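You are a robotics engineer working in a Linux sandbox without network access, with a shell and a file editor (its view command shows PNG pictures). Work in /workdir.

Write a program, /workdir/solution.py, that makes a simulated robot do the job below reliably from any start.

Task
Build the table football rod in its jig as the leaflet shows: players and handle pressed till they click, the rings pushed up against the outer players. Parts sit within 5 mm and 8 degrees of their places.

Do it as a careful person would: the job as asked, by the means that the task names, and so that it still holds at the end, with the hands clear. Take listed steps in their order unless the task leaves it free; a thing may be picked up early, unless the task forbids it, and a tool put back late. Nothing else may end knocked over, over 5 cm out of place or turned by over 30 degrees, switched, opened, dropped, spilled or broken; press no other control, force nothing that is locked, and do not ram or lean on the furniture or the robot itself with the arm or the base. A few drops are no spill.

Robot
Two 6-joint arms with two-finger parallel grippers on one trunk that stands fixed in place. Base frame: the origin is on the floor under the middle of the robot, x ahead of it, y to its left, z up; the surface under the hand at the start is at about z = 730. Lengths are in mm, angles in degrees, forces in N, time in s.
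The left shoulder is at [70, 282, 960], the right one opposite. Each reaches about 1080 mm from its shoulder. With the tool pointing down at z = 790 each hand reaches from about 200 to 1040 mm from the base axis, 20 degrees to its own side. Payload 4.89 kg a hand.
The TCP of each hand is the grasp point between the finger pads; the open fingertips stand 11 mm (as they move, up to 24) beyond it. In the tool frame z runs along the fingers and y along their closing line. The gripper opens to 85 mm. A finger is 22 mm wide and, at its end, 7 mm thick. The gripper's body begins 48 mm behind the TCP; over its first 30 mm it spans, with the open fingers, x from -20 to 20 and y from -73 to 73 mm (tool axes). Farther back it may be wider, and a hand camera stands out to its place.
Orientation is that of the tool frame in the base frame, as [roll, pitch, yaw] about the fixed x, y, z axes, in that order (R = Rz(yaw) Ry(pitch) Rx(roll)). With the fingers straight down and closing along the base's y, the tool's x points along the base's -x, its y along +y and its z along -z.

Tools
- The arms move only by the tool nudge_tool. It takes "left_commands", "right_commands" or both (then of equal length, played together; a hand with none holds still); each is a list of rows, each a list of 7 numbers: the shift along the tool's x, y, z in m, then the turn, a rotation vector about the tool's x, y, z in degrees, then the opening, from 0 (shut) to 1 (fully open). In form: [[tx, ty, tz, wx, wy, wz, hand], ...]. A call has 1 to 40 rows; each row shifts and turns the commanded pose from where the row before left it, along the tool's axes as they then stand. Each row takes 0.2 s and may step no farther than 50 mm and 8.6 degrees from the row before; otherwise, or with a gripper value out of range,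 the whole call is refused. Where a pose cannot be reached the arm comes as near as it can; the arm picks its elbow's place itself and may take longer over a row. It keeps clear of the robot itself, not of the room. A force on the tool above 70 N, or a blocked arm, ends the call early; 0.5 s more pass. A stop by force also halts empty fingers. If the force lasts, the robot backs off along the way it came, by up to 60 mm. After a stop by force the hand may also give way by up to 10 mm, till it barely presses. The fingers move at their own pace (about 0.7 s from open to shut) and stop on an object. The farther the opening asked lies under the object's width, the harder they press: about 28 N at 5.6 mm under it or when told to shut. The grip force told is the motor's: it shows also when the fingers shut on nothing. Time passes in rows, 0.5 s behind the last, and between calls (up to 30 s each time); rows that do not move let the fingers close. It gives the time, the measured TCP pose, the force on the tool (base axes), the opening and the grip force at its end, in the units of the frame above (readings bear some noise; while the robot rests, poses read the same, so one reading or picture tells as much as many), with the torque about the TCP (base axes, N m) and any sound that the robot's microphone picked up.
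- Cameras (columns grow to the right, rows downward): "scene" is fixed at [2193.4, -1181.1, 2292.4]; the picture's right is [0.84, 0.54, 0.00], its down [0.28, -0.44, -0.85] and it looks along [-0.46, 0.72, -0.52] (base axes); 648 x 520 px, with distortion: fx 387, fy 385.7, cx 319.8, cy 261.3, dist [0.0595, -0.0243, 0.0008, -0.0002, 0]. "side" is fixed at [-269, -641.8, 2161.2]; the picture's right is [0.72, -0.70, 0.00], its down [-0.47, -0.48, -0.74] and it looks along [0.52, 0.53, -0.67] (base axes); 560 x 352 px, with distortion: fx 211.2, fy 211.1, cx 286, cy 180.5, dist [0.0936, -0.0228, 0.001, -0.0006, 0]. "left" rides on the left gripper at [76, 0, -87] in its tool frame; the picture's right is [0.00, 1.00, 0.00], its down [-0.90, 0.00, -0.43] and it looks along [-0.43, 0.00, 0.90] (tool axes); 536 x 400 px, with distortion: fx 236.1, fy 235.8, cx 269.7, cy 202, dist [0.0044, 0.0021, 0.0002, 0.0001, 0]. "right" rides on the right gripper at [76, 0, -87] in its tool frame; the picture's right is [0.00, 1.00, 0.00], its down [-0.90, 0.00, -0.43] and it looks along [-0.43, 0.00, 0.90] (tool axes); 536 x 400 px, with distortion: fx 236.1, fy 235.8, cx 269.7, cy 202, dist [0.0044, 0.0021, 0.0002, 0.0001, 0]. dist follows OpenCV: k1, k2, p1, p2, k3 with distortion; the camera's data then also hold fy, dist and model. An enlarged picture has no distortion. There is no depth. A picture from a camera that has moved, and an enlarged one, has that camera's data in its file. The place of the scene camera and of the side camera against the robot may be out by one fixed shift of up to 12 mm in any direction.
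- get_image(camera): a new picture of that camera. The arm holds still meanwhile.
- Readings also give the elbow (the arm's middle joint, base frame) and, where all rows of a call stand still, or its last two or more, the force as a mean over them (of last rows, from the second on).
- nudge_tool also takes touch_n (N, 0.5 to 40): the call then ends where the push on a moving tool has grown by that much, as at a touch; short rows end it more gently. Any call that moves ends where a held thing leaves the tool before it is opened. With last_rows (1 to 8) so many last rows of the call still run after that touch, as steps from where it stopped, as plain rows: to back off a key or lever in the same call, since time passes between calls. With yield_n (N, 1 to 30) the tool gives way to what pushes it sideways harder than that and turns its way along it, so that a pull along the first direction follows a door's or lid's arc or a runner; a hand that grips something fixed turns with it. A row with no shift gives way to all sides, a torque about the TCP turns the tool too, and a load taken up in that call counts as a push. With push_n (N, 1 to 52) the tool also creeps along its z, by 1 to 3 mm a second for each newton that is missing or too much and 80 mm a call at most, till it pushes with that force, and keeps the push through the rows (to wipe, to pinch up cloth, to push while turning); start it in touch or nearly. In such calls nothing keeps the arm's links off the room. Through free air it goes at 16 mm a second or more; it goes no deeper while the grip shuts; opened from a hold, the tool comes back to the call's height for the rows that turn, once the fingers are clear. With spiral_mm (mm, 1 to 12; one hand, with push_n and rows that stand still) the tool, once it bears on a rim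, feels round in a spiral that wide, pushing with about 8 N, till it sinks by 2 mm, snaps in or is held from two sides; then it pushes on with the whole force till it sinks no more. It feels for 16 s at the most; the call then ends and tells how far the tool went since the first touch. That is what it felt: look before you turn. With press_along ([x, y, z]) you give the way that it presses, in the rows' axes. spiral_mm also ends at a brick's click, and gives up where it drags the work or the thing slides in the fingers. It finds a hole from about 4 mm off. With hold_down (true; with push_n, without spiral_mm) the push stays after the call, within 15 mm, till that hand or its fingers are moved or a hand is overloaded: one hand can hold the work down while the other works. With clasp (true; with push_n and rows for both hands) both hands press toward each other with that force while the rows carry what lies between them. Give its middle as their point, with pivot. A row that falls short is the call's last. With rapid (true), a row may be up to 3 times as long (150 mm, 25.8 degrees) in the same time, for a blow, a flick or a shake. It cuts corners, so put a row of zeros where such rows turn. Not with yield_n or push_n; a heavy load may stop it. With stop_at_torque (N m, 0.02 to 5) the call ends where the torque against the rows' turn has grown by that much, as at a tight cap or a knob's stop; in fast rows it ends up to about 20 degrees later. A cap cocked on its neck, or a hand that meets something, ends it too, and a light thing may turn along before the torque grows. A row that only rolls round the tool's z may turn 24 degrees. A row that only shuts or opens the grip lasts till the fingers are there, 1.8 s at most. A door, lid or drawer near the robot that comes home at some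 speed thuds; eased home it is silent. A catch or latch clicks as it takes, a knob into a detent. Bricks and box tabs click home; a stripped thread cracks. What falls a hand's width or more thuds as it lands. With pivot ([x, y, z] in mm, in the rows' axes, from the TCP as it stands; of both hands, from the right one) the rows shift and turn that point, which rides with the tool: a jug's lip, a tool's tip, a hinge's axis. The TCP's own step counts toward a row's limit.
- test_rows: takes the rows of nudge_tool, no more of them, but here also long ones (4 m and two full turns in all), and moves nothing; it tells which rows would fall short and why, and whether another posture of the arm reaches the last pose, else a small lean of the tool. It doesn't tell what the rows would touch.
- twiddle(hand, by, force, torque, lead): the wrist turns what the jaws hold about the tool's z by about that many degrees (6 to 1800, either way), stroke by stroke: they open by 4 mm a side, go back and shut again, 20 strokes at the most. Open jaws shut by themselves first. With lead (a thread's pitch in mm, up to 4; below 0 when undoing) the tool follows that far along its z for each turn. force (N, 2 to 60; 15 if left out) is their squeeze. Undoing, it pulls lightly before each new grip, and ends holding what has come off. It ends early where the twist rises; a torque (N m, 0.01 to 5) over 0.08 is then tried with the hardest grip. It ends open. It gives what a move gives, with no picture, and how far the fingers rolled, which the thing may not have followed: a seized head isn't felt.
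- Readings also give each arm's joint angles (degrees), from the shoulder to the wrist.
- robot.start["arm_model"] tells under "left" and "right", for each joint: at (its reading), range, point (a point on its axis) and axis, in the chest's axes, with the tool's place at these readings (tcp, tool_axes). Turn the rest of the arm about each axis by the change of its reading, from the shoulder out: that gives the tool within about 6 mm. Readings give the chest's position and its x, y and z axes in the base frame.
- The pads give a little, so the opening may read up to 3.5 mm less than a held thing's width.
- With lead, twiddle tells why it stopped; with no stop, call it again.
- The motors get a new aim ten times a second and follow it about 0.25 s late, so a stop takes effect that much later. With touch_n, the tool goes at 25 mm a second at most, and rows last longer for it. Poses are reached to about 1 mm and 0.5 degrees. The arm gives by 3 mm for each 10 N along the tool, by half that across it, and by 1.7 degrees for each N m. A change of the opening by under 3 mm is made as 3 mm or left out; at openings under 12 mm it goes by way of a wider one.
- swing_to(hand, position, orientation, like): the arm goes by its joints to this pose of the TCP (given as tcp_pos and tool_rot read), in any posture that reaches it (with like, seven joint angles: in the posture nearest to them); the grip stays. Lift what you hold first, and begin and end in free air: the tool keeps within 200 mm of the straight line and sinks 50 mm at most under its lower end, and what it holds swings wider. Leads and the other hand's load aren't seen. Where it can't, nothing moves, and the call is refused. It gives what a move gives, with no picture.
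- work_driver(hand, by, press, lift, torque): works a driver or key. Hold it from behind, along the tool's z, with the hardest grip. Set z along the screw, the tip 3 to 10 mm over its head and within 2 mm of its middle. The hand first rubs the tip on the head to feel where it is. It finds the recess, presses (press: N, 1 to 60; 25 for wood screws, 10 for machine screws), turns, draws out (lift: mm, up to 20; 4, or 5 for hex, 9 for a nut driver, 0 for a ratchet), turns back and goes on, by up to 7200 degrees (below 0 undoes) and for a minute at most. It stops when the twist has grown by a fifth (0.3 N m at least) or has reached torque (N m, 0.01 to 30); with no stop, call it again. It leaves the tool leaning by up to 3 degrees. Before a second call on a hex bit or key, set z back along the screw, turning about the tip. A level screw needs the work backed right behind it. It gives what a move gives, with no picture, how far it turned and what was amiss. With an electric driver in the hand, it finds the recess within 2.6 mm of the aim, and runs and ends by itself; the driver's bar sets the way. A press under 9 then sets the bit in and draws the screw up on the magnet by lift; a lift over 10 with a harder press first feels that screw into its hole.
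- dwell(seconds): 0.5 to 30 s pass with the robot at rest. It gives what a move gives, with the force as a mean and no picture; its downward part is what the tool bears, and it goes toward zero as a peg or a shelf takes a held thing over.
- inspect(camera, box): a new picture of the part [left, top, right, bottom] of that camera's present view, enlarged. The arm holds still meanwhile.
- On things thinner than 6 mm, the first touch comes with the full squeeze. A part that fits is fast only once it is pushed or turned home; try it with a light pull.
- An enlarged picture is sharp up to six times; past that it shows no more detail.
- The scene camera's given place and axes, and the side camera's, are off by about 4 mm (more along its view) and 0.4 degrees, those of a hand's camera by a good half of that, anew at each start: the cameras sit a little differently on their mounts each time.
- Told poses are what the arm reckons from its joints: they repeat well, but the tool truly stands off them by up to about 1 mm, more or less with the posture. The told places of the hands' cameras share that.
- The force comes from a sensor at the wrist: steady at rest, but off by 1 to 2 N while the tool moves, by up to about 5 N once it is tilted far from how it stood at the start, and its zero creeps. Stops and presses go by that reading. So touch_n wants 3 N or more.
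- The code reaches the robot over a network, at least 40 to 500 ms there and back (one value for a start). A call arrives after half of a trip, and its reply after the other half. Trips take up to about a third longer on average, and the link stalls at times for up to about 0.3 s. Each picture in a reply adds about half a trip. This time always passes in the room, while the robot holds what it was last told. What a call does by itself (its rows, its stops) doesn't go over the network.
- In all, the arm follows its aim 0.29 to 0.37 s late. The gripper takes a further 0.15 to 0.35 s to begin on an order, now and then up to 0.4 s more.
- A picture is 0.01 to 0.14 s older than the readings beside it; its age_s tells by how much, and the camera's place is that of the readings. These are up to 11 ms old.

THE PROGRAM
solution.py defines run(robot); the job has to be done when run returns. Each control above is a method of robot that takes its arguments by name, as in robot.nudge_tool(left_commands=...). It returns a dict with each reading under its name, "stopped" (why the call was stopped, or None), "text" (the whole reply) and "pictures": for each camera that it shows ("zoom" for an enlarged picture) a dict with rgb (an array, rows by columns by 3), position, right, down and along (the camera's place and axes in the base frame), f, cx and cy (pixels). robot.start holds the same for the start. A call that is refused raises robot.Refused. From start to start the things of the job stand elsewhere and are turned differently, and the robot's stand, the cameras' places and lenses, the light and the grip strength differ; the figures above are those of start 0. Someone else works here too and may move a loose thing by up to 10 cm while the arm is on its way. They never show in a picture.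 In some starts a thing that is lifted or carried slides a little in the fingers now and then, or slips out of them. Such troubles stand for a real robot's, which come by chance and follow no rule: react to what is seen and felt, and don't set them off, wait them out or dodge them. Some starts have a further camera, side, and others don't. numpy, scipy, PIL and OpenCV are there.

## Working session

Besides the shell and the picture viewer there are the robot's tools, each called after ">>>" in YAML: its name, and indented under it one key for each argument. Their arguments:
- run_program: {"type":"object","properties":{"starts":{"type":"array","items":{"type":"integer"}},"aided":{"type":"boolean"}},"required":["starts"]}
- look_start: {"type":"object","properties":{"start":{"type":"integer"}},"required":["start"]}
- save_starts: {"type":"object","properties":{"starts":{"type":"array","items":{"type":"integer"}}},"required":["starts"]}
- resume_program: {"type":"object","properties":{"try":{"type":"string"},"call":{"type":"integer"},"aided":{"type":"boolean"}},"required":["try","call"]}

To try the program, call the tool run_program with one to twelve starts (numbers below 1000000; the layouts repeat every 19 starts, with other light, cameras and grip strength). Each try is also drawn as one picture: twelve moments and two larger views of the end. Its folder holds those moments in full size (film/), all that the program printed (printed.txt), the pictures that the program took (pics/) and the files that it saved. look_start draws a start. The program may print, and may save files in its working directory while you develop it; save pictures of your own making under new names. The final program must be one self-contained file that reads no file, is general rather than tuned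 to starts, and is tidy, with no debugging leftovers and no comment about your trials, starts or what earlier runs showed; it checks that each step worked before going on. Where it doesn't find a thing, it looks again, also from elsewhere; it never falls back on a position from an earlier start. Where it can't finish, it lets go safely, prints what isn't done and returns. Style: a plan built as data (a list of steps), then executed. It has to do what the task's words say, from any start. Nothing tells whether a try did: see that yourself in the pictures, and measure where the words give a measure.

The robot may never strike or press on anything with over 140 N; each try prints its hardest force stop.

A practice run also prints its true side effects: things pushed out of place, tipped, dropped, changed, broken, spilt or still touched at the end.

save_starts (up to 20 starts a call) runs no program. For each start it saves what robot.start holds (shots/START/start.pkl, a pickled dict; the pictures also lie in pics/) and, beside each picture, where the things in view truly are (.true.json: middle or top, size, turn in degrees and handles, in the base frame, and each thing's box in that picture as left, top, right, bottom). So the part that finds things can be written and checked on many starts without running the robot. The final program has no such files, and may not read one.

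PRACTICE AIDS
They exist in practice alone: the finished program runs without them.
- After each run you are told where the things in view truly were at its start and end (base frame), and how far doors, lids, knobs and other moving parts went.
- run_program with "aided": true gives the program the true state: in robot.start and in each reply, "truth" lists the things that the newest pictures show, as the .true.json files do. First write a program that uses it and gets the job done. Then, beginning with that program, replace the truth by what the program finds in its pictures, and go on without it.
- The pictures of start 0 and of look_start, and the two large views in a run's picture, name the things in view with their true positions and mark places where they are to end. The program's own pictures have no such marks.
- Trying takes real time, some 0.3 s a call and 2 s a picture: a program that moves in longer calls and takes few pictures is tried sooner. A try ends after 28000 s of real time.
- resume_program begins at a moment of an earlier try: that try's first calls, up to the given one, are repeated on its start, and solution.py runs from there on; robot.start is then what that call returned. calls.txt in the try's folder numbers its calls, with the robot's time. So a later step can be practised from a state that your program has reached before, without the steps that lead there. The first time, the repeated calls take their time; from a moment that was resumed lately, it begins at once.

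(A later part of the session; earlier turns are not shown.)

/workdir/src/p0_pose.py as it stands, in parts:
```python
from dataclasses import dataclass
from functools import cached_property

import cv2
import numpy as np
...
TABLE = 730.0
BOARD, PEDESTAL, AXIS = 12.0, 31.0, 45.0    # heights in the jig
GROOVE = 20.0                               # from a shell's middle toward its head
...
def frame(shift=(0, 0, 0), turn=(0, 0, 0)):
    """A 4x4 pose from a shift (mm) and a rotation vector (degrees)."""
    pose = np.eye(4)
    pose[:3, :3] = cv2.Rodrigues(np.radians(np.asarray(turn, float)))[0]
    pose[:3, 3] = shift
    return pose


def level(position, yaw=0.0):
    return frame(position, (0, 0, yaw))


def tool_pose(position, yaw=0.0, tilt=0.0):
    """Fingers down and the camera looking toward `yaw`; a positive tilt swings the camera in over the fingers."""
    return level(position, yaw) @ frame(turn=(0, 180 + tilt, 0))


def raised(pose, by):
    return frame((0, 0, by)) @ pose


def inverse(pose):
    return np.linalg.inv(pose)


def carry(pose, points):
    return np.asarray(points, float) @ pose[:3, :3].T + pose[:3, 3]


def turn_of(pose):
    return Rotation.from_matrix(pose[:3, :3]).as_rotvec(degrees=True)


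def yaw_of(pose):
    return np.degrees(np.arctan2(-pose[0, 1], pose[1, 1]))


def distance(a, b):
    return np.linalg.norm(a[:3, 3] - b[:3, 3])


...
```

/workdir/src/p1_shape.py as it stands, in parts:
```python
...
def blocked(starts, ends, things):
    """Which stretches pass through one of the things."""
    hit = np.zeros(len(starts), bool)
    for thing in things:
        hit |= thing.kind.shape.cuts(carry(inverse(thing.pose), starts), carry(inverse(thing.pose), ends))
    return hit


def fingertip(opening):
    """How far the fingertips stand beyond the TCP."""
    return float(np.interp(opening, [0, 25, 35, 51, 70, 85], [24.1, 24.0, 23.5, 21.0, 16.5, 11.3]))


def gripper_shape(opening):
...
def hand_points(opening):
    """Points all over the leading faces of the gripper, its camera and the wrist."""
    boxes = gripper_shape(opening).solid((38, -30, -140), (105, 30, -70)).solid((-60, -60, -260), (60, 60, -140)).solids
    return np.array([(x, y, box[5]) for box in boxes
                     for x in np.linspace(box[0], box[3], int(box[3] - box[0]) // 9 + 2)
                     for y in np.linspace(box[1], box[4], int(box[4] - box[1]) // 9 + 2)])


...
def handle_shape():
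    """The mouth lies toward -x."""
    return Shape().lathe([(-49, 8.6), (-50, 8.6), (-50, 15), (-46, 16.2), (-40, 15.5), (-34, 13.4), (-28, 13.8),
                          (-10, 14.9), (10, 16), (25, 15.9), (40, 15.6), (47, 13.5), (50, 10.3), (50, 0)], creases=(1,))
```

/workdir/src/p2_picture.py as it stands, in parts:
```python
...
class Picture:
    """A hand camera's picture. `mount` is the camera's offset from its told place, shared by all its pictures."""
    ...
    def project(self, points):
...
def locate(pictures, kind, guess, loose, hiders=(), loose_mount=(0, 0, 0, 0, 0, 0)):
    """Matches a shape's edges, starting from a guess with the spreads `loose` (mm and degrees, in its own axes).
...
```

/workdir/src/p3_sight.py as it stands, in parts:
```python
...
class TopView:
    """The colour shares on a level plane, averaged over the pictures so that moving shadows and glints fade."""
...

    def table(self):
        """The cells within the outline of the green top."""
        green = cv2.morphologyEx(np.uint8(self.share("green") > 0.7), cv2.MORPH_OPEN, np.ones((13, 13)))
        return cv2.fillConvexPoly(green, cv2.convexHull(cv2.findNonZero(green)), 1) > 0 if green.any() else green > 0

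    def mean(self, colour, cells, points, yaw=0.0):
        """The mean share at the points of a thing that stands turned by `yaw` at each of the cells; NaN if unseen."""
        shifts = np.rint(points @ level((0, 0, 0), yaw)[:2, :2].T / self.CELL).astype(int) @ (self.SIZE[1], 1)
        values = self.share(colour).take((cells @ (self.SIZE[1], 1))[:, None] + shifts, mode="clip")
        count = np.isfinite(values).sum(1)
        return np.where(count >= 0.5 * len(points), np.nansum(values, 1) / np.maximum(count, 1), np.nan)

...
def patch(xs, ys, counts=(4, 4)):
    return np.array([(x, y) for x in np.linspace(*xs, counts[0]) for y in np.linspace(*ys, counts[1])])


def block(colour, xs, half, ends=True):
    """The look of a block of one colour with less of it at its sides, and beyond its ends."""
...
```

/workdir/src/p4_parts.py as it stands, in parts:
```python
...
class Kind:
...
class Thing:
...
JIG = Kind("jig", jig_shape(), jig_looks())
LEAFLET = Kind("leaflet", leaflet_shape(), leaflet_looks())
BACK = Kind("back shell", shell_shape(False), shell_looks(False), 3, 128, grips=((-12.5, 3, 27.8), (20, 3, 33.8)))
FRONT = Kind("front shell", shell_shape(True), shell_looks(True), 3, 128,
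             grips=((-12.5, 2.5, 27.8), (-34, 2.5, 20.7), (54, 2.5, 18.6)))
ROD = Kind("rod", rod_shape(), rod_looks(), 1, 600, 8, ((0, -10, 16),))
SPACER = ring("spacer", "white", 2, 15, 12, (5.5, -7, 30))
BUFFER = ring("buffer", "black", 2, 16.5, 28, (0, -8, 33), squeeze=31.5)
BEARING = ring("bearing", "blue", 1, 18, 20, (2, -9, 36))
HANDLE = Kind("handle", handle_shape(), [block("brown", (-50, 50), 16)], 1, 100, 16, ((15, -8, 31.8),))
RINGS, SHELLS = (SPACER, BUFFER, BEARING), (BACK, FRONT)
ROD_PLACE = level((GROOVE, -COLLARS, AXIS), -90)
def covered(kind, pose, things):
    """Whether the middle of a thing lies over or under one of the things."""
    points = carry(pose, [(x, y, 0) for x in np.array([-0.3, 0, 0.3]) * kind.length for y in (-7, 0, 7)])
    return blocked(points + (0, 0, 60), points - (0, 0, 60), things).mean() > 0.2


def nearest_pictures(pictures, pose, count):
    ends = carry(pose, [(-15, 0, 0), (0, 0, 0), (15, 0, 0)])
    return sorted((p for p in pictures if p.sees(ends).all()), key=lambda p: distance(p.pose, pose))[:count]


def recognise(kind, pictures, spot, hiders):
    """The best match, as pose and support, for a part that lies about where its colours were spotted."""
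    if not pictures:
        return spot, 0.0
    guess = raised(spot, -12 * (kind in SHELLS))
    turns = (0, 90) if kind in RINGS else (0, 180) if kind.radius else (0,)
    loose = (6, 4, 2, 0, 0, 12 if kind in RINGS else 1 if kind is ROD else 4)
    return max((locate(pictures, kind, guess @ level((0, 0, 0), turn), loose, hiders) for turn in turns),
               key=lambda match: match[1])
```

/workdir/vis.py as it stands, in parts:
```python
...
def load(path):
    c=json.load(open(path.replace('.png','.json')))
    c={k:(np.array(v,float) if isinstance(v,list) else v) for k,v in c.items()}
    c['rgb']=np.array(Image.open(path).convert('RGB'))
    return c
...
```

View /tmp/a.png

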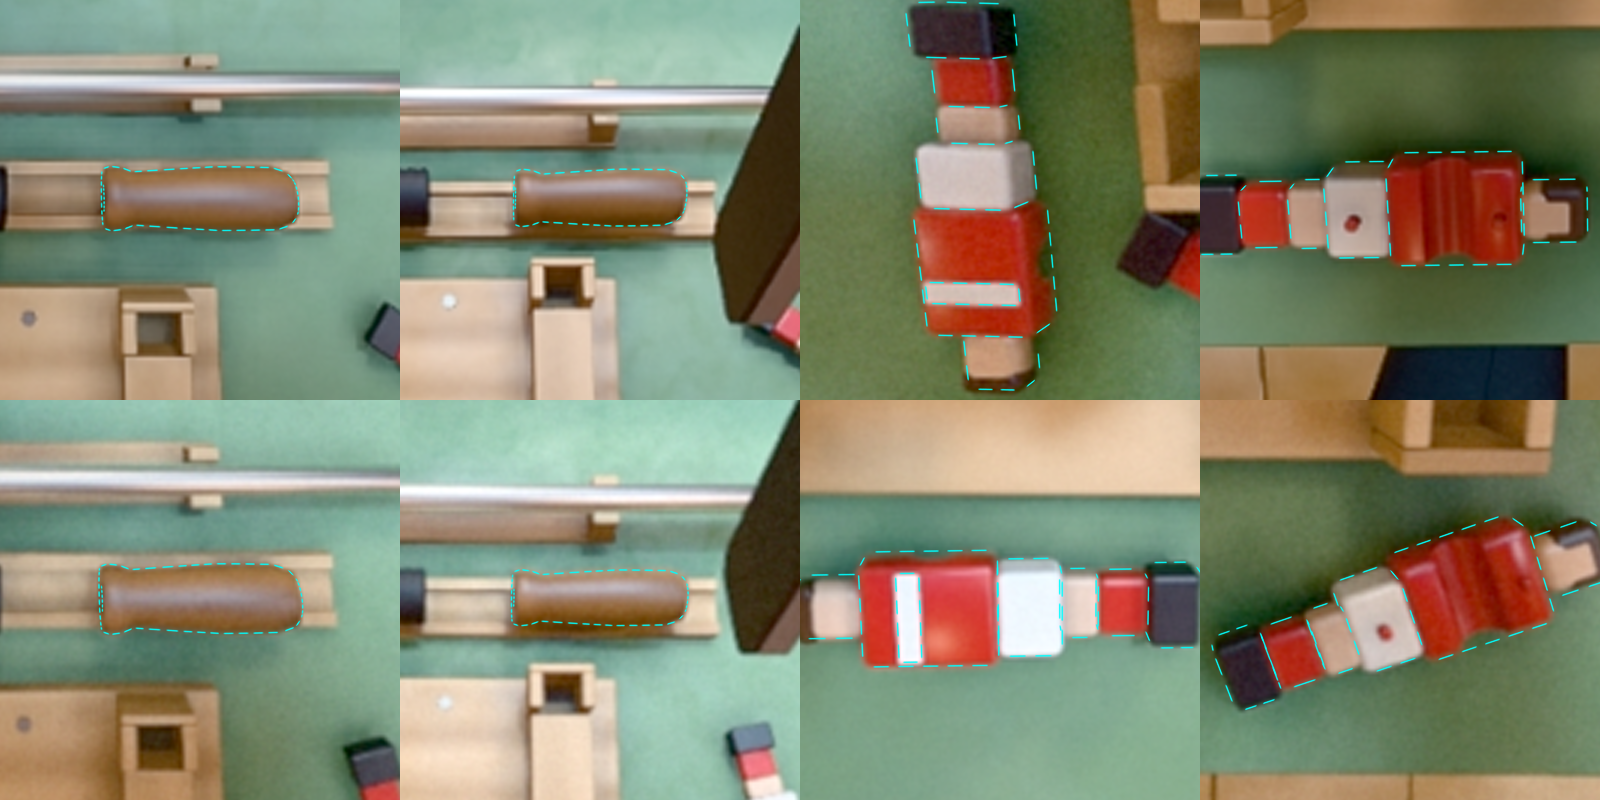

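```bash
cd /workdir && python3 - <<'E'
s=open('src/p4_parts.py').read()
s=s.replace('''HANDLE = Kind("handle", handle_shape(), [block("brown", (-50, 50), 16)], 1, 100, 16, ((15, -8, 31.8),))''','''HANDLE = Kind("handle", handle_shape(), [block("brown", (-50, 50), 16), block("brown", (-50, 50), 16, ends=False)],
              1, 100, 16, ((15, -8, 31.8),))''')
s=s.replace("12 if kind in RINGS else 1 if kind is ROD else 4)","1 if kind is ROD else 10 if kind.radius else 4)")
s+='''def find_parts(pictures, table, within, known):
    """The loose parts that the pictures show, apart from the known things."""
    views = {height: TopView(pictures, table + height) for height in (12, 20, 28)}
    found = []
    for group in ((ROD,), SHELLS, (BEARING, BUFFER), (SPACER,), (HANDLE,)):
        spots = []
        for kind in group:
            height, yaws, least = ((28, np.arange(45, 136), 0.65) if kind is ROD else
                                   (12, np.arange(0, 360, 5), 0.5) if kind in SHELLS else (20, np.arange(0, 180, 10), 0.22))
            if any(missing(kind, known) for kind in group):
                spots += [(score, kind, pose) for score, pose in views[height].spot(kind.looks, yaws, least, within)]
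        hiders = known + found
        spots = [spot for spot in sorted(spots, key=lambda spot: -spot[0]) if not covered(*spot[1:], hiders[1:])]
        matches = []
        for score, kind, spot in spots:
            if len(matches) < sum(missing(k, known) for k in group) + 3 and not covered(kind, spot, [t for _, t in matches]):
                pose, support = recognise(kind, nearest_pictures(pictures, spot, 2), spot, hiders)
                if support > 0.35:
                    matches.append((score + support, Thing(kind, pose)))
        for _, thing in sorted(matches, key=lambda match: -match[0]):
            if missing(thing.kind, known + found) and not covered(thing.kind, thing.pose, (known + found)[1:]):
                found.append(thing)
    return found


def missing(kind, things):
    return kind.count - sum(thing.kind is kind for thing in things)


'''
open('src/p4_parts.py','w').write(s)
E
cat > src/p5_arm.py <<'E'
# ------------------------------------------------------------------ an arm

class Trouble(Exception):
    """Something did not go as planned."""


class Arm:
    def __init__(self, robot, side):
        start = robot.start
        self.robot, self.side, self.outward = robot, side, 1 if side == "left" else -1
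        self.base = np.add(start["arm_model"][side]["point"][0][:2], start["chest position"][:2])
        self.opening, self.clicks = 85.0, 0
        self.load = None          # what the fingers hold, in the tool's axes
        self.jig = None           # where this arm finds the jig
        self.mount = np.eye(4)
        self.read(start)
        self.camera = Picture(start["pictures"][side], self.mount, None)
        self.camera.told = inverse(self.pose) @ self.camera.told

    def read(self, reply):
        self.pose = frame(reply[self.side + "_tcp_pos"])
        self.pose[:3, :3] = Rotation.from_euler("xyz", reply[self.side + "_tool_rot"], degrees=True).as_matrix()
        self.width, self.force = reply[self.side + "_grip_width"], np.array(reply[self.side + "_wrist_force"])
        self.clicks += "snap" in reply["text"] or "click" in reply["text"]

    def held(self):
        """The load where it is now, as a list."""
        return [Thing(self.load.kind, self.pose @ self.load.pose)] if self.load else []

    def look(self, at=None, span=0.0):
        """A picture, or an enlarged one of the `span` mm around a point."""
        if at is None:
            data = self.robot.get_image(camera=self.side)["pictures"][self.side]
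        else:
            point = carry(inverse(self.pose), at)
            half = span * self.camera.focal * (1, 0.75) / np.linalg.norm(point - self.camera.pose[:3, 3])
            middle = np.clip(self.camera.project(point), half, self.camera.rgb.shape[1::-1] - half)
            box = [int(edge) for edge in (*(middle - half), *(middle + half))]
            data = self.robot.inspect(camera=self.side, box=box)["pictures"]["zoom"]
        return Picture(data, self.mount, Thing(Kind("gripper", gripper_shape(self.width)), self.pose))

    def bearing(self, pose):
        return np.degrees(np.arctan2(*(pose[:2, 3] - self.base)[::-1]))

    def heading(self, pose):
        """The tool's yaw, counted the way that the wrist can turn."""
        return self.bearing(pose) + (yaw_of(pose) - self.bearing(pose) + 180) % 360 - 180

    def reach(self, pose):
        return np.linalg.norm(pose[:2, 3] - self.base)

    def rows(self, poses, step=45.0, turn=7.5):
        """Rows through the poses in straight lines that bend only to keep away from the shoulder."""
        rows, last = [], self.pose
        for start, goal in zip([self.pose, *poses], poses):
            swing, shift = self.heading(goal) - self.heading(start), goal[:3, 3] - start[:3, 3]
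            rest = turn_of(inverse(start) @ frame(turn=(0, 0, -swing)) @ goal)
            count = int(max(np.linalg.norm(shift) / step, (abs(swing) + np.linalg.norm(rest)) / turn)) + 1
            for share in np.arange(1, count + 1) / count:
                pose = frame(turn=(0, 0, swing * share)) @ start @ frame(turn=rest * share)
                pose[:3, 3] = start[:3, 3] + shift * share
                nearest = min(self.reach(start), self.reach(goal), 330)
                pose[:2, 3] = self.base + (pose[:2, 3] - self.base) * max(1, nearest / self.reach(pose))
                rows.append(self.row(inverse(last) @ pose))
                last = pose
        return rows

    def row(self, change):
        return np.r_[change[:3, 3] / 1000, turn_of(change), self.opening / 85].tolist()

    def can_reach(self, poses):
        rows = self.rows(poses, step=300, turn=60)
        try:
            return "fall short" not in self.robot.test_rows(**{self.side + "_commands": rows})["text"]
        except self.robot.Refused:
            return False

    def play(self, rows, **options):
        """Runs the rows and tells whether they were stopped."""
        for first in range(0, len(rows), 40):
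            reply = self.robot.nudge_tool(**{self.side + "_commands": rows[first:first + 40]}, **options)
            self.read(reply)
            if self.load and self.width < self.least_width:
                name, self.load = self.load.kind.name, None
                raise Trouble(f"the {name} slipped out of the fingers")
            if reply["stopped"]:
                return True
        return False

    def go(self, *poses, within=2.0):
        """Moves through free air, then makes up for the play in the joints."""
        for _ in range(4):
            if self.play(self.rows(poses)):
                raise Trouble(f"the {self.side} arm was stopped on its way")
            poses, miss = poses[-1:], inverse(self.pose) @ poses[-1]
            if np.linalg.norm(miss[:3, 3]) < within and np.linalg.norm(turn_of(miss)) < within:
                return
        if np.linalg.norm(miss[:3, 3]) > 3:
            raise Trouble(f"the {self.side} arm falls short")

    def feel(self, pose, force, step=2.0):
        """Moves slowly toward the pose and tells whether the tool met something on the way."""
        return self.play(self.rows([pose], step) + [self.row(np.eye(4))] * 2, touch_n=force)

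    def press(self, direction, limit=42.0, most=21.0):
        """Presses on by small steps till a click or the limit, eases off again and tells whether it clicked."""
        step, clicks, before, steps = self.pose[:3, :3].T @ direction * 1.5, self.clicks, self.force, 0
        while self.clicks == clicks and (before - self.force) @ direction < limit and 1.5 * steps < most:
            self.play([self.row(frame(step))])
            steps += 1
        while (before - self.force) @ direction > 4 and steps:
            self.play([self.row(frame(-step))])
            steps -= 1
        return self.clicks > clicks

    def grip(self, opening):
        self.opening = opening
        self.play([self.row(np.eye(4))])

    def grasp(self, load, width):
        self.grip(load.kind.squeeze)
        self.least_width = load.kind.squeeze + 0.4 if load.kind.squeeze else width - 3.5
        if not self.least_width < self.width < width + 2.5:
            self.grip(width + 10)
            raise Trouble(f"the fingers missed the {load.kind.name}")
        self.load = load

    def release(self):
        self.load = None
        self.grip(self.width + 10)


E
cat > src/p6_job.py <<'E'
# ------------------------------------------------------------------ the job

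ALOFT, HIGH = TABLE + 104, TABLE + 310    # for carrying, and for looking over the table
LANE = 120.0                              # up to this x of the jig the hand can turn clear of the leaflet
VIEWS = ({"right": ((450, -520), (730, -520), (730, -130), (450, -130)), "left": ((730, 260), (450, 260))},
         {"right": ((420, -330), (600, -600), (760, -330), (600, -60)), "left": ((600, 400), (760, 90), (420, 90))})
JIG_VIEWS = (((10, 0, 160), 0, 0), ((0, 40, 150), 90, 0), ((0, 0, 110), 0, 35), ((0, -40, 150), -90, 0))
SEARCH = ((0, 0), (0, 0), (0, 1), (0, -1), (1, 0), (-1, 0), (0, 2), (0, -2))
SURE = 0.5                                # the support from which a match counts


def aloft(pose):
    return raised(pose, max(0, ALOFT - pose[2, 3]))


def grip_pose(grip, yaw=0, tilt=0):
    """The tool in a part's axes."""
    x, z, width = grip
    return tool_pose((x, 0, z + 11 * abs(np.sin(np.radians(tilt)))), yaw, tilt) @ frame((0, 0, -fingertip(width)))


class Job:
    def __init__(self, robot):
        self.arms = {side: Arm(robot, side) for side in ("left", "right")}
        self.out = list(self.arms.values())    # the arms that are not parked
        self.fixed, self.built, self.loose = [], [], []
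        self.surveys, self.ground, self.taken_from = 0, None, None

    # ---------------------------------------------------------- getting about

    def in_lane(self, pose):
        return frame((min(0, self.fixed[0].pose[0, 3] + LANE - pose[0, 3]), 0, 0)) @ pose if self.fixed else pose

    def route(self, start, goal):
        up, over = aloft(start), aloft(goal)
        if distance(up, over) < 50 and np.linalg.norm(turn_of(inverse(up) @ over)) < 20:
            return [up, over, goal]
        return [up, self.in_lane(up), self.in_lane(over), over, goal]

    def park(self, arm):
        if arm in self.out:
            up = aloft(arm.pose) if self.fixed else raised(arm.pose, max(0, HIGH - arm.pose[2, 3]))
            arm.go(up, self.in_lane(up), tool_pose((400, 560 * arm.outward, HIGH), 0, 15), within=8)
            self.out.remove(arm)

    def bring_out(self, arm):
        for other in self.arms.values():
            if other is not arm:
                self.park(other)
        self.out = [arm]

    def travel(self, arm, goal, within=2.0):
        self.bring_out(arm)
        arm.go(*self.route(arm.pose, goal), within=within)

    def nearest_arms(self, *poses):
        return sorted(self.arms.values(), key=lambda arm: max(map(arm.reach, poses)) - 60 * (arm in self.out))

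    # ---------------------------------------------------------- looking

    def look_over_table(self):
        pictures = {}
        for side, views in VIEWS[self.surveys % len(VIEWS)].items():
            arm = self.arms[side]
            self.park(arm)
            self.bring_out(arm)
            arm.opening = 85
            for x, y in views:
                arm.go(tool_pose((x, y, HIGH), 0, 15), within=8)
                pictures.setdefault(side, []).append(arm.look())
        self.surveys += 1
        return pictures

    def find_jig(self, pictures):
        view = TopView(pictures["left"] + pictures["right"], TABLE + 14)
        spots = view.spot(JIG.looks, np.arange(-30, 31, 2), 0.5, view.table())[:4]
        matches = [locate(pictures["right"], JIG, raised(spot, -14), (5, 5, 0, 0, 0, 1)) for _, spot in spots]
        if not matches:
            raise Trouble("the jig is not to be seen")
        return max(matches, key=lambda match: match[1])[0]

    def calibrate(self, arm, jig):
        """Finds the jig and the camera's mount together, from views with the tool turned different ways."""
        pictures = []
        for (x, y, z), yaw, tilt in JIG_VIEWS:
            self.travel(arm, jig @ tool_pose((x, y + 100 * arm.outward, z), yaw, tilt), within=8)
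            pictures.append(arm.look())
        for size in (2.5, 1, 1):
            jig, support = locate(pictures, JIG, jig, np.array([1, 1, 1, 0.05, 0.05, 0.2]) * size,
                                  loose_mount=np.array([1, 1, 1, 0.15, 0.15, 0.15]) * size)
        note("calibrate", arm.side, jig, support, arm.mount)
        if support < SURE:
            arm.mount[:] = np.eye(4)
            raise Trouble("the jig is not made out")
        arm.jig = jig
        return pictures

    def survey(self, *_):
        """Finds the loose parts, and the first time the jig and the leaflet."""
        by_side = self.look_over_table()
        pictures = by_side["left"] + by_side["right"]
        if not all(arm.jig is not None for arm in self.arms.values()):
            self.fixed = [Thing(JIG, self.find_jig(by_side))]
            for arm in self.arms.values():
                pictures += self.calibrate(arm, self.fixed[0].pose)
                self.fixed[0].pose = arm.jig
        table = self.fixed[0].pose[2, 3]
        self.ground = TopView(pictures, table)
        within = self.ground.table()
        if missing(LEAFLET, self.fixed):
            spots = self.ground.spot(LEAFLET.looks, np.arange(-20, 21), 0.77, within)
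            self.fixed += [Thing(LEAFLET, pose) for _, pose in spots[:1]]
        self.loose = find_parts(pictures, table, within, self.fixed + self.built)
        note("survey", *[item for thing in self.fixed + self.loose for item in ("\n   ", thing.kind.name, thing.pose)])

    def hiders(self, arm, but=None):
        return [thing for thing in self.fixed[:1] + self.built + arm.held() if thing is not but]

    def find_load(self, arm, picture):
        """Measures how the load sits in the fingers."""
        kind, pose = arm.load.kind, arm.pose @ arm.load.pose
        pitch = 1 if kind is ROD else 2
        tight = np.array([1.5, 0.6, 0.7, 0, 0.4 * pitch, 0.2 * pitch])
        matches = [locate([picture], kind, pose, tight * wider, self.built) for wider in (1, (4, 1, 6, 0, 6, 1))]
        pose, support = matches[1] if matches[1][1] > matches[0][1] + 0.08 else matches[0]
        note("load", kind.name, inverse(arm.pose @ arm.load.pose) @ pose, matches[0][1], matches[1][1])
        if support > 0.35:
            arm.load.pose = inverse(arm.pose) @ pose

    # ---------------------------------------------------------- taking and leaving

    def clear_grasps(self, thing, place, obstacles):
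        """The ways to take a thing that touch nothing else, the plainest first: the tool's pose, the hold, the width."""
        kind = thing.kind
        ends = sorted((0, 180), key=lambda end: -(thing.pose @ level((0, 0, 0), end))[:3, 0] @ place[:3, 0])
        leans = (12, 0, -12) if kind is ROD else (0, 15, -15) if kind.radius else (0,)
        body = carry(thing.pose, kind.shape.edges[:, :3])
        if blocked(body + (0, 0, 6), body + (0, 0, 90), [t for t in obstacles if t.kind is not JIG]).any():
            return
        for tilt, lean, grip, end, flip in product((0, 15, -12, 30), leans, kind.grips, ends if kind in RINGS else (0,),
                                                   (0, 180) if kind in (BACK, FRONT, ROD) else (0,)):
            hold = grip_pose(grip, flip, tilt)
            tool, points = thing.pose @ level((0, 0, 0), end) @ frame(turn=(lean, 0, 0)) @ hold, hand_points(grip[2] + 10)
            down, up, back = (carry(pose, points) for pose in (tool, aloft(tool), self.in_lane(aloft(tool))))
            if not blocked(down, up, obstacles).any() and not blocked(up, back, obstacles).any():
                yield tool, inverse(hold), grip[2]

    def plan_grasp(self, thing, place):
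        """The arm, tool pose, hold and width with which the thing can be brought to its place, or None."""
        others = [other for other in self.fixed + self.built + self.loose if other is not thing]
        target = self.fixed[0].pose @ place
        for tool, hold, width in islice(self.clear_grasps(thing, target, others), 12):
            goals = [target @ frame((x, 0, 0)) @ inverse(hold) for x in ((0,) if thing.kind.length > 100 else (70, 0))]
            for arm in self.nearest_arms(tool, *goals):
                if max(map(arm.reach, [tool, *goals])) < 1000 and \
                        arm.can_reach([*self.route(arm.pose, tool), *self.route(tool, goals[0]), *goals[1:]]):
                    return arm, tool, hold, width
        return None

    def take(self, thing, place):
        """Picks a thing up after a look from above and a close one. Gives the arm, or None if it isn't there."""
        kind, pictures = thing.kind, []
        for height, loose in ((80, (5, 5, 2, 0, 0, 5)), (32, (2, 2, 1.5, 0, 0, 2)), (0, None)):
            plan = self.plan_grasp(thing, place)
            if not plan:
                raise Trouble(f"the {kind.name} lies where no hand can take it")
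            arm, tool, hold, width = plan
            arm.opening = width + 10
            self.travel(arm, raised(tool, height or 32)) if height or distance(arm.pose, raised(tool, 32)) > 8 else None
            if height:
                picture = arm.look(thing.pose[:3, 3], 100 if kind.length > 50 else 50)
                loose = np.array(loose) * (1, 1, 1, 0, 0, 0.15 if kind is ROD else 1)
                pose, support = locate([picture], kind, thing.pose, loose, self.hiders(arm))
                note("look", kind.name, inverse(thing.pose) @ pose, support)
                if support < SURE:
                    return None
                thing.pose = pose
        arm.go(raised(tool, 30), within=1)
        if arm.feel(tool, 6, step=5) and distance(arm.pose, tool) > 3:
            raise Trouble(f"the fingers met something above the {kind.name}")
        arm.grasp(Thing(kind, inverse(arm.pose) @ tool @ hold), width)
        arm.load.pose = frame((arm.load.pose[0, 3] - hold[0, 3], 0, arm.load.pose[2, 3] - hold[2, 3])) @ hold
        self.loose.remove(thing)
        self.taken_from = arm.pose @ arm.load.pose
        note("grasp", arm.side, arm.pose, arm.width, "at", thing.pose)
        return arm

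    def fetch(self, kind, place):
        """Picks up the leftmost loose part of a kind, looking over the table again where it isn't found."""
        for _ in range(4):
            things = sorted((thing for thing in self.loose if thing.kind is kind), key=lambda thing: -thing.pose[1, 3])
            arm = things and self.take(things[0], place)
            if arm:
                return arm
            self.survey()
        raise Trouble(f"no {kind.name} is to be found")

    def put_down(self, arm, pose):
        kind, tool = arm.load.kind, pose @ inverse(arm.load.pose)
        self.travel(arm, raised(tool, 20))
        arm.feel(raised(tool, -4), 4)
        self.loose.append(arm.held()[0])
        arm.release()

    def confirm(self, arm, kind, pose, loose):
        """Lifts the open hand and finds the part that it has left."""
        arm.go(raised(arm.pose, 45))
        found, support = locate([arm.look()], kind, pose, loose, self.hiders(arm))
        note("confirm", kind.name, inverse(pose) @ found, support)
        if support < 0.4:
            raise Trouble(f"the {kind.name} is not where it was left")
        return Thing(kind, found)

    def built_at(self, kinds, place):
        pose = self.fixed[0].pose @ place
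        return min((thing for thing in self.built if thing.kind in kinds), key=lambda thing: distance(thing.pose, pose))

    # ---------------------------------------------------------- the steps

    def clear_way(self, kind, place):
        """Moves aside the front shells that could not be taken from under the part once it lies in its place."""
        jig = self.fixed[0].pose
        for thing in [thing for thing in self.loose if thing.kind is FRONT]:
            obstacles = [Thing(kind, jig @ place), *(t for t in self.fixed + self.built + self.loose if t is not thing)]
            if any(self.clear_grasps(thing, jig, obstacles)):
                continue
            shifts = sorted(product(range(-240, 241, 30), repeat=2), key=np.linalg.norm)
            for pose in (frame((*shift, 0)) @ thing.pose for shift in shifts):
                points = carry(pose, np.c_[patch((-85, 85), (-45, 45), (12, 8)), np.zeros(96)])
                own = blocked(points + (0, 0, 30), points, [thing])
                if (self.ground.at("green", points[~own]) > 0.5).mean() > 0.93 and pose[0, 3] < jig[0, 3] + LANE \
                        and not blocked(points + (0, 0, 60), points, obstacles).any() \
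                        and self.plan_grasp(thing, inverse(jig) @ pose):
                    arm = self.take(thing, inverse(jig) @ pose)
                    if not arm:
                        raise Trouble("a front shell is not where it was")
                    self.put_down(arm, pose)
                    break

    def lay(self, kind, place):
        """Lowers a shell or the rod into its place, trying a little to each side till it sinks in."""
        arm = self.fetch(kind, place)
        for dx, dy in SEARCH:
            target = arm.jig @ place
            aside = -np.copysign(42, place[1, 3]) * (kind is FRONT)
            self.travel(arm, target @ frame((0, aside, 24)) @ inverse(arm.load.pose))
            picture = arm.look()
            self.find_load(arm, picture)
            if kind is FRONT:
                back = self.built_at([BACK], place)
                found, support = locate([picture], BACK, raised(target, PEDESTAL - AXIS), (1, 0.8, 0.3, 0, 0, 0.5),
                                        self.hiders(arm, but=back))
                found = raised(found, AXIS - PEDESTAL)
            else:
                found, support = locate([picture], JIG, arm.jig, (0.5, 0.5, 0.3, 0, 0, 0.05), self.hiders(arm)[1:])
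                found = found @ place
            note("target", inverse(target) @ found, support)
            target = found if support > 0.4 else target
            tool = target @ frame((dy, dx, 0) if kind is ROD else (dx, dy, 0)) @ inverse(arm.load.pose)
            arm.go(raised(tool, 24), raised(tool, 14), within=0.4)
            arm.feel(raised(tool, -3), 4)
            note("seat", inverse(tool) @ arm.pose, arm.force)
            if arm.pose[2, 3] - tool[2, 3] < 2:
                break
        else:
            raise Trouble(f"the {kind.name} does not sink into its place")
        arm.release()
        thing = self.confirm(arm, kind, target, (1.5, 1.5, 0.7, 0, 0, 0.15 if kind is ROD else 1))
        miss = inverse(target) @ thing.pose
        if np.linalg.norm(miss[:3, 3]) > 3 or np.linalg.norm(turn_of(miss)) > 2.5:
            self.loose.append(thing)
            raise Trouble(f"the {kind.name} lies askew")
        self.built.append(thing)

    def press(self, kind, place):
        """Presses a front shell down with the shut fingers till it clicks."""
        arm = self.nearest_arms(self.fixed[0].pose @ place)[0]
        tool = arm.jig @ place @ grip_pose((13, 14, 0))
        self.travel(arm, raised(tool, 20))
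        arm.grip(0)
        if not arm.feel(raised(tool, -4), 4, step=3):
            raise Trouble(f"the {kind.name} is not there to be pressed")
        height = arm.pose[2, 3] - tool[2, 3]
        clicked = height < 2.5 and arm.press(-arm.jig[:3, 2])
        note("press", height, clicked, arm.pose[2, 3] - tool[2, 3])
        arm.go(raised(tool, 20))
        if not clicked:
            raise Trouble(f"the {kind.name} did not click")

    def thread(self, kind, place):
        """Slips a ring or the handle over the rod's end and slides it up to what is there."""
        arm = self.fetch(kind, place)
        rod = self.built_at([ROD], ROD_PLACE)
        to_end = level((0, 0, 0), yaw_of(place) - yaw_of(ROD_PLACE)) @ frame((ROD.length / 2, 0, 0))
        end = arm.jig @ ROD_PLACE @ to_end

        def tool(depth):
            return end @ frame((kind.length / 2 - depth, 1.2 * dy, 1.2 * dz)) @ inverse(arm.load.pose)

        dy = dz = 0
        self.travel(arm, tool(-12))
        for dy, dz in SEARCH:
            picture = arm.look(end[:3, 3] + 10 * end[:3, 0], 42)
            self.find_load(arm, picture)
            found, support = locate([picture], ROD, arm.jig @ ROD_PLACE, (2, 0.8, 0.2, 0, 0, 0), self.hiders(arm, but=rod))
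            note("rod", inverse(arm.jig @ ROD_PLACE) @ found, support)
            end = found @ to_end
            arm.go(tool(-4), within=0.4)
            before = arm.force
            touched = arm.feel(tool(6), 6, step=1.5)
            push = (arm.force - before) @ end[:3, 0]
            note("enter", dy, dz, touched, inverse(tool(0)) @ arm.pose, arm.force - before)
            if not touched and push < 2:
                break
            arm.go(tool(-12))
        else:
            raise Trouble(f"the {kind.name} does not go onto the rod")
        depth = kind.length / 2 - (inverse(end) @ arm.jig @ place)[0, 3]
        touched = arm.feel(tool(depth + 2), 6, step=4)
        note("slide", touched, inverse(tool(depth)) @ arm.pose, arm.force - before)
        pose = arm.held()[0].pose
        arm.release()
        self.built.append(self.confirm(arm, kind, pose, (3, 0.8, 0.8, 0, 0, 0.5)))

    def gap(self, arm, thing, place):
        """How far a part on the rod stands out beyond its place, measured from the outer player or the rod's end."""
        self.travel(arm, raised(thing.pose @ grip_pose(thing.kind.grips[0]), 45))
        picture = arm.look()
        thing.pose, support = locate([picture], thing.kind, thing.pose, (3, 0.8, 0.5, 0, 0, 0.5), self.hiders(arm, but=thing))
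        if support < 0.35:
            raise Trouble(f"the {thing.kind.name} is not made out")
        nominal = level((0, np.copysign(NESTS[0], place[1, 3]), AXIS))
        player = self.built_at([FRONT], nominal)
        found, sure = locate([picture], FRONT, arm.jig @ nominal, (1, 1, 0.3, 0, 0, 0.5), self.hiders(arm, but=player))
        jig = frame(found[:3, 3] - (arm.jig @ nominal)[:3, 3]) @ arm.jig if sure > SURE else arm.jig
        note("gap", thing.kind.name, inverse(jig @ place) @ thing.pose, support, sure)
        return (inverse(jig @ place) @ thing.pose)[0, 3]

    def push_up(self, kind, place):
        """Pushes the outermost ring till the rings lie against the player, or the handle till it clicks."""
        thing, grip = self.built_at([kind], place), kind.grips[0]
        arm = self.nearest_arms(thing.pose)[0]
        arm.opening = grip[2] + 10
        gap = self.gap(arm, thing, place)
        if gap < 1.5 and kind is not HANDLE:
            return
        tool = thing.pose @ grip_pose(grip)
        arm.go(raised(tool, 30), within=1)
        arm.feel(tool, 6, step=5)
        arm.grasp(Thing(kind, inverse(arm.pose) @ thing.pose), grip[2])
        inward = -(arm.jig @ place)[:3, 0]
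        arm.feel(frame(inward * (gap + 3)) @ arm.pose, 5)
        clicked = kind is HANDLE and arm.press(inward)
        thing.pose = arm.held()[0].pose
        arm.release()
        if kind is HANDLE and not clicked:
            raise Trouble("the handle did not click")
        if self.gap(arm, thing, place) > (4 if kind is HANDLE else 2):
            raise Trouble(f"the {kind.name} is not yet home")

    def recover(self):
        """Puts back what is held and lifts the hands."""
        for arm in self.arms.values():
            if arm.load:
                self.put_down(arm, self.taken_from)
            arm.go(aloft(arm.pose), within=8)


E
cat > src/p7_plan.py <<'E'
# ------------------------------------------------------------------ the plan

@dataclass
class Step:
    text: str
    action: object
    kind: Kind = None
    place: np.ndarray = None    # in the jig's axes


def on_rod(y):
    """The place of a ring or the handle; its x points away from the middle."""
    return level((GROOVE, y, AXIS), np.copysign(90, y))


NESTS = (190, 0, -190)
PLAYERS = tuple(zip(("left", "middle", "right"), NESTS))
PLAN = [
    Step("find the jig and the parts", Job.survey),
    *(Step(f"lay the {name} back shell", Job.lay, BACK, level((0, y, PEDESTAL))) for name, y in PLAYERS),
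    Step("make room for the rod", Job.clear_way, ROD, ROD_PLACE),
    Step("lay the rod", Job.lay, ROD, ROD_PLACE),
    *(Step(f"{verb} the {name} front shell", action, FRONT, level((0, y, AXIS)))
      for name, y in PLAYERS for verb, action in (("lay", Job.lay), ("press", Job.press))),
    Step("thread the left spacer", Job.thread, SPACER, on_rod(213)),
    Step("thread the left buffer", Job.thread, BUFFER, on_rod(233)),
    Step("thread the right spacer", Job.thread, SPACER, on_rod(-213)),
    Step("thread the right buffer", Job.thread, BUFFER, on_rod(-233)),
    Step("thread the bearing", Job.thread, BEARING, on_rod(-257)),
    Step("put the handle on", Job.thread, HANDLE, on_rod(-335)),
    Step("press the handle home", Job.push_up, HANDLE, on_rod(-335)),
    Step("push the right rings up", Job.push_up, BEARING, on_rod(-257)),
    Step("push the left rings up", Job.push_up, BUFFER, on_rod(233)),
]
ATTEMPTS = 4


def carry_out(job, step, troubles):
    """Does one step, recovering and trying again where something goes wrong."""
    for attempt in range(ATTEMPTS):
        try:
            if attempt:
                job.recover()
            note("STEP", step.text)
            step.action(job, step.kind, step.place)
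            return True
        except troubles as trouble:
            print(f"Trouble in '{step.text}': {trouble}")
    return False


def run(robot):
    job, troubles, steps = Job(robot), (Trouble, robot.Refused), list(PLAN)
    while steps and carry_out(job, steps[0], troubles):
        steps.pop(0)
    try:
        job.recover()
        for arm in job.arms.values():
            job.park(arm)
    except troubles as trouble:
        print(f"Trouble in clearing the hands: {trouble}")
    print("Not done: " + "; ".join(step.text for step in steps) if steps else "The rod is built.")
E
cat > src/dbg.py <<'E'


def note(*items):
    def show(v):
        if isinstance(v, np.ndarray) and v.shape == (4, 4):
            return "(%.1f %.1f %.1f | %.1f %.1f %.1f)" % (*v[:3, 3], *turn_of(v))
        if isinstance(v, np.ndarray):
            return "[" + " ".join("%.1f" % x for x in v) + "]"
        return "%.2f" % v if isinstance(v, (float, np.floating)) else str(v)
    print(*map(show, items))
E
python3 - <<'E'
s=open('/workdir/src/p0_pose.py').read()
s=s.replace("from functools import cached_property\n","from functools import cached_property\nfrom itertools import islice, product\n")
open('/workdir/src/p0_pose.py','w').write(s)
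s=open('/workdir/src/p3_sight.py').read()
s=s.replace('''    def table(self):''','''    def at(self, colour, points):
        cells = np.clip(np.rint((points[:, :2] - self.CORNER) / self.CELL), 0, np.subtract(self.SIZE, 1)).astype(int)
        return self.share(colour)[cells[:, 0], cells[:, 1]]

    def table(self):''')
open('/workdir/src/p3_sight.py','w').write(s)
E
cat > build.sh <<'E'
cd /workdir; cat src/p[0-7]_*.py src/dbg.py > solution.py; python3 -c "import ast;ast.parse(open('solution.py').read())"; python3 -m pyflakes solution.py 2>/dev/null; wc -l solution.py
E
bash build.sh; python3 -c "import solution"; python3 -c "
import pickle; s=pickle.load(open('/workdir/shots/0/start.pkl','rb')); print(s['arm_model']['left']['point'][0], s['pictures'].keys()); print(s['text'][:600])"
```

```text
1150 solution.py
[60.0, 420.0, 0.0] dict_keys(['scene', 'right', 'left', 'side'])
clock: 0.0
left_tcp_pos: [595.2, 323.4, 1027.3]
left_tool_rot: [-180.0, 0.0, 180.0]
left_wrist_force: [0.0, 0.0, 0.0]
left_moment: [0.0, 0.0, 0.0]
left_grip_width: 85.1
left_grasp_force: 0.1
left_joint angles: [-4.0, 7.0, 0.0, 99.7, 106.6, 90.0, -4.1]
left_elbow: [112.0, 417.2, 1382.0]
right_tcp_pos: [678.2, -275.8, 1046.6]
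right_tool_rot: [180.0, 0.0, 180.0]
right_wrist_force: [0.0, 0.0, 0.0]
right_moment: [0.0, 0.0, 0.0]
right_grip_width: 85.1
right_grasp_force: 0.0
right_joint angles: [1.0, 18.6, 0.0, 82.2, 100.8, 90.0, 1.0]
right_elbow: [196.0, -411.0, 1363.2]
chest position: [-0.1, -0.0, 
```

>>> run_program:
  starts: [1]
  aided: true

```text
start 1: the program ran to its end; ended at 512 s after 344 calls; force stops 0; side effects: none; picture: runs/019_start1/film.png
truly, at the start (base frame, mm): player back shell middle [395.0, 318.0, 739.0], turned -118.0 degrees; player back shell middle [344.0, -220.0, 739.0], turned -4.0 degrees; player back shell middle [558.0, -427.0, 739.0], turned 103.0 degrees; football rod middle [631.0, -80.0, 758.0], turned 0.0 degrees; spacer middle [572.0, 74.0, 749.0], turned 0.0 degrees; buffer middle [572.0, -74.0, 751.0], turned 91.0 degrees; spacer middle [572.0, 149.0, 749.0], turned 0.0 degrees; buffer middle [572.0, -139.0, 751.0], turned -90.0 degrees; bearing middle [572.0, 5.0, 753.0], turned 180.0 degrees; player front shell middle [325.0, 133.0, 737.0], turned 11.0 degrees; player front shell middle [307.0, -75.0, 737.0], turned -1.0 degrees; player front shell middle [323.0, -465.0, 737.0], turned 11.0 degrees; rod handle middle [572.0, -255.0, 750.0], turned -2.0 degrees; leaflet middle [770.0, -185.0, 863.0], turned -92.0 degrees
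truly, at the end (base frame, mm): player back shell middle [457.0, 150.0, 770.0], turned -90.0 degrees; player back shell middle [457.0, -40.0, 772.0], turned -91.0 degrees; player back shell middle [457.0, -230.0, 770.0], turned -90.0 degrees; football rod middle [476.0, -76.0, 775.0], turned 179.0 degrees; spacer middle [572.0, 74.0, 749.0], turned 0.0 degrees; buffer middle [572.0, -74.0, 751.0], turned 91.0 degrees; spacer middle [572.0, 149.0, 749.0], turned 0.0 degrees; buffer middle [572.0, -139.0, 751.0], turned -90.0 degrees; bearing middle [572.0, 5.0, 753.0], turned 180.0 degrees; player front shell middle [456.0, 149.0, 782.0], turned -90.0 degrees; player front shell middle [457.0, -40.0, 785.0], turned -91.0 degrees; player front shell middle [323.0, -465.0, 737.0], turned 11.0 degrees; rod handle middle [572.0, -255.0, 750.0], turned -2.0 degrees; wash nozzle middle [370.0, -890.0, 746.0], turned -90.0 degrees; wash nozzle middle [430.0, -890.0, 746.0], turned -90.0 degrees; wash nozzle middle [490.0, -890.0, 746.0], turned -90.0 degrees
target (2.2 1.4 0.1 | 0.0 0.0 -0.7) 0.83
seat (-0.2 0.8 -2.2 | -0.2 -0.0 0.1) [0.3 -0.3 0.6]
load front shell (0.2 0.3 -0.1 | -0.0 -0.1 0.0) 0.82 0.68
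target (2.2 1.6 0.1 | 0.0 0.0 -0.7) 0.78
seat (-0.1 0.1 -4.1 | 0.2 -0.3 0.0) [-0.7 -0.5 0.1]
load front shell (-0.2 -0.3 0.1 | 0.0 0.0 -0.0) 0.79 0.82
target (2.1 1.6 0.1 | 0.0 0.0 -0.6) 0.79
seat (0.5 0.0 -4.7 | -0.3 -0.4 0.1) [0.2 -0.6 1.0]
load front shell (0.1 0.1 0.2 | -0.0 0.0 0.0) 0.79 0.79
target (2.4 1.4 0.1 | 0.0 0.0 -0.6) 0.78
seat (0.0 -0.2 -5.6 | -0.2 -0.1 0.2) [-0.3 -0.2 0.9]
load front shell (-0.0 -0.2 0.1 | -0.0 0.0 -0.1) 0.80 0.71
target (2.5 1.3 0.1 | 0.0 0.0 -0.7) 0.78
seat (-0.3 1.1 -3.5 | 0.3 0.0 0.2) [-0.5 -0.7 -0.5]
Trouble in 'lay the middle front shell': the front shell does not sink into its place
STEP lay the middle front shell
look front shell (-0.3 0.5 -0.3 | 0.0 -0.0 -0.2) 0.95
look front shell (0.1 -0.1 -0.1 | 0.0 0.0 0.0) 0.94
grasp right (304.8 -87.8 756.3 | 125.7 -128.4 0.1) 27.90 at (305.9 -75.5 729.7 | 0.1 0.2 88.7)
load front shell (-0.1 0.5 -0.5 | 0.0 -0.4 -0.1) 0.81 0.76
target (2.5 1.2 0.1 | 0.0 0.0 -0.5) 0.87
seat (-0.3 0.2 -3.5 | -0.1 -0.1 0.0) [0.0 -0.4 0.3]
load front shell (0.3 -0.4 -0.1 | 0.0 -0.5 0.1) 0.82 0.82
target (2.3 1.2 0.1 | 0.0 0.0 -0.6) 0.75
seat (-0.2 0.3 -6.2 | -0.3 -0.0 0.1) [-1.0 -0.3 0.3]
load front shell (0.2 0.1 -0.2 | -0.0 -0.2 -0.1) 0.80 0.80
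target (2.4 1.1 0.1 | 0.0 0.0 -0.4) 0.81
seat (-0.1 -0.1 -5.6 | -0.3 -0.1 -0.2) [-0.6 -0.2 0.9]
load front shell (0.1 0.1 -0.2 | 0.0 -0.1 -0.0) 0.84 0.87
target (2.6 1.1 0.1 | 0.0 0.0 -0.4) 0.86
seat (0.1 0.5 -1.9 | 0.1 -0.0 -0.2) [0.0 -0.6 1.0]
confirm front shell (0.3 -0.8 0.6 | -0.0 -0.0 0.1) 0.86
STEP press the middle front shell
press 2.94 False 2.94
Trouble in 'press the middle front shell': the front shell did not click
STEP press the middle front shell
press 2.84 False 2.84
Trouble in 'press the middle front shell': the front shell did not click
STEP press the middle front shell
press 2.84 False 2.84
Trouble in 'press the middle front shell': the front shell did not click
STEP press the middle front shell
press 2.84 False 2.84
Trouble in 'press the middle front shell': the front shell did not click
Not done: press the middle front shell; lay the right front shell; press the right front shell; thread the left spacer; thread the left buffer; thread the right spacer; thread the right buffer; thread the bearing; put the handle on; press the handle home; push the right rings up; push the left rings up
```

```bash
cd /workdir; head -75 runs/019_start1/printed.txt | cut -c1-130
```

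```text
STEP find the jig and the parts
calibrate left (453.2 -40.9 730.1 | 0.0 0.1 -0.1) 0.71 (-2.6 1.2 3.8 | -0.1 0.1 -0.0)
calibrate right (455.1 -40.7 730.3 | 0.0 0.1 -0.2) 0.82 (2.2 -0.2 3.0 | -0.4 -0.0 -0.1)
survey 
    jig (455.1 -40.7 730.3 | 0.0 0.1 -0.2) 
    leaflet (674.0 -181.5 730.3 | 0.0 0.0 -2.0) 
    rod (632.5 -80.9 757.4 | -0.0 -0.0 -90.1) 
    back shell (343.5 -220.9 729.8 | 0.0 0.0 85.3) 
    front shell (322.5 -465.1 730.4 | 0.0 0.0 101.0) 
    front shell (306.7 -75.6 729.5 | 0.0 0.0 88.9) 
    front shell (322.9 132.1 727.3 | 0.0 0.0 101.0) 
    back shell (558.0 -427.6 730.1 | -0.0 -0.0 -167.2) 
    back shell (393.5 316.7 731.1 | 0.0 0.0 -28.7) 
    buffer (572.6 -74.9 751.2 | 0.0 0.0 90.0) 
    buffer (572.2 -139.9 751.6 | 0.0 0.0 89.7) 
    bearing (571.3 4.0 752.6 | 0.0 0.0 85.9) 
    spacer (569.2 73.0 751.1 | 0.0 0.0 88.9) 
    spacer (571.4 146.9 750.4 | 0.0 0.0 94.1) 
    handle (571.2 -256.7 748.2 | -0.0 -0.0 -90.1)
STEP lay the left back shell
look back shell (-0.8 0.3 -1.6 | 0.0 0.0 0.7) 0.72
look back shell (1.2 0.2 -1.2 | 0.0 0.0 0.0) 0.74
grasp left (382.9 323.2 754.9 | -43.4 -174.6 0.3) 27.90 at (394.1 317.0 728.3 | 0.0 0.0 -28.0)
load back shell (-0.4 -1.0 -0.1 | 0.0 -0.3 0.1) 0.80 0.73
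target (0.4 0.1 -0.1 | 0.0 0.0 0.0) 0.67
seat (-0.2 0.2 -1.6 | -0.1 0.1 -0.1) [0.2 -0.2 0.5]
confirm back shell (0.3 -0.1 0.2 | -0.0 0.0 1.0) 0.53
STEP lay the middle back shell
look back shell (-0.7 -0.4 0.6 | 0.0 0.0 0.1) 0.89
look back shell (1.3 0.3 -1.0 | 0.0 0.0 0.0) 0.86
grasp right (345.3 -199.9 755.9 | 122.1 -132.1 -0.6) 33.90 at (343.7 -220.3 729.5 | 0.0 0.0 85.5)
load back shell (-0.5 0.1 -0.5 | -0.0 -0.1 0.1) 0.80 0.75
target (-0.4 0.2 -0.1 | 0.0 0.0 0.0) 0.77
seat (0.1 -0.0 -2.6 | -0.1 0.1 -0.1) [-0.4 -0.3 0.1]
load back shell (0.1 -0.0 -0.3 | -0.0 -0.0 0.0) 0.83 0.79
target (-0.4 0.1 -0.2 | 0.0 0.0 0.0) 0.77
seat (0.1 -0.0 -2.7 | -0.2 -0.2 0.4) [0.0 -0.2 0.2]
load back shell (0.0 0.3 0.0 | 0.0 -0.1 -0.1) 0.82 0.81
target (-0.5 0.3 0.0 | 0.0 0.0 0.0) 0.79
seat (0.0 0.1 -1.8 | 0.1 0.0 0.1) [0.4 0.2 0.0]
confirm back shell (-0.3 0.8 0.1 | 0.0 0.0 -0.2) 0.67
STEP lay the right back shell
look back shell (0.5 -0.2 -0.9 | 0.0 0.0 -0.2) 0.95
look back shell (-0.1 -0.0 0.2 | 0.0 0.0 0.1) 0.95
grasp right (569.6 -424.9 755.7 | 178.9 19.7 -0.5) 28.50 at (557.6 -427.5 729.3 | -0.0 -0.0 -167.3)
load back shell (0.6 0.3 -0.6 | 0.0 0.2 -0.6) 0.80 0.80
target (-0.1 -0.0 -0.0 | 0.0 0.0 -0.0) 0.71
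seat (-0.3 0.0 -2.1 | 0.0 -0.3 -0.2) [-0.8 -0.1 -0.5]
load back shell (0.1 -0.3 0.0 | -0.0 0.3 -0.1) 0.82 0.82
target (-0.0 -0.1 -0.0 | 0.0 0.0 -0.0) 0.75
seat (-0.1 0.6 -2.1 | -0.2 0.1 0.2) [0.0 -0.2 0.5]
load back shell (-0.1 -0.2 -0.2 | 0.0 0.2 -0.2) 0.82 0.82
target (-0.1 -0.1 0.0 | 0.0 0.0 -0.0) 0.73
seat (0.2 0.1 -3.2 | -0.3 -0.6 -0.2) [-0.3 0.3 0.0]
load back shell (0.1 -0.2 0.1 | -0.0 -0.4 0.1) 0.88 0.88
target (-0.0 -0.1 -0.0 | 0.0 0.0 -0.0) 0.73
seat (-0.5 0.1 -2.3 | -0.2 0.0 0.2) [0.2 -0.2 0.5]
load back shell (-0.6 -0.1 -0.0 | 0.0 -0.1 0.0) 0.88 0.88
target (-0.5 -0.4 0.0 | 0.0 0.0 -0.0) 0.78
seat (-0.6 0.1 1.1 | 0.2 -0.1 0.2) [-0.1 -0.5 0.8]
confirm back shell (1.2 0.5 0.1 | -0.0 0.0 -0.0) 0.71
STEP make room for the rod
STEP lay the rod
look rod (0.4 -0.7 0.8 | 0.0 0.0 -0.0) 0.99
look rod (0.0 -0.0 0.0 | 0.0 0.0 -0.0) 0.98
grasp right (628.9 -81.1 772.2 | 121.1 120.7 12.6) 15.60 at (631.7 -81.3 758.2 | -0.0 -0.0 -90.2)
load rod (-0.3 -0.2 -0.2 | 0.0 -0.1 -0.0) 0.89 0.96
target (-0.2 -0.0 0.1 | -0.0 0.0 -0.0) 0.84
seat (-0.4 -0.0 0.1 | 0.1 -0.0 -0.3) [0.0 -0.6 -1.8]
confirm rod (1.0 -0.1 -0.2 | -0.0 0.0 0.2) 0.94
STEP lay the left front shell
look front shell (0.7 -1.1 1.4 | 0.0 0.0 0.1) 0.90
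look front shell (-0.4 -0.2 0.4 | 0.0 0.0 0.1) 0.89
grasp left (326.2 120.2 755.7 | -138.8 114.6 -0.2) 27.90 at (324.1 132.6 729.2 | 0.0 0.0 101.2)
load front shell (0.2 -0.4 -0.4 | 0.0 0.3 0.0) 0.67 0.68
```

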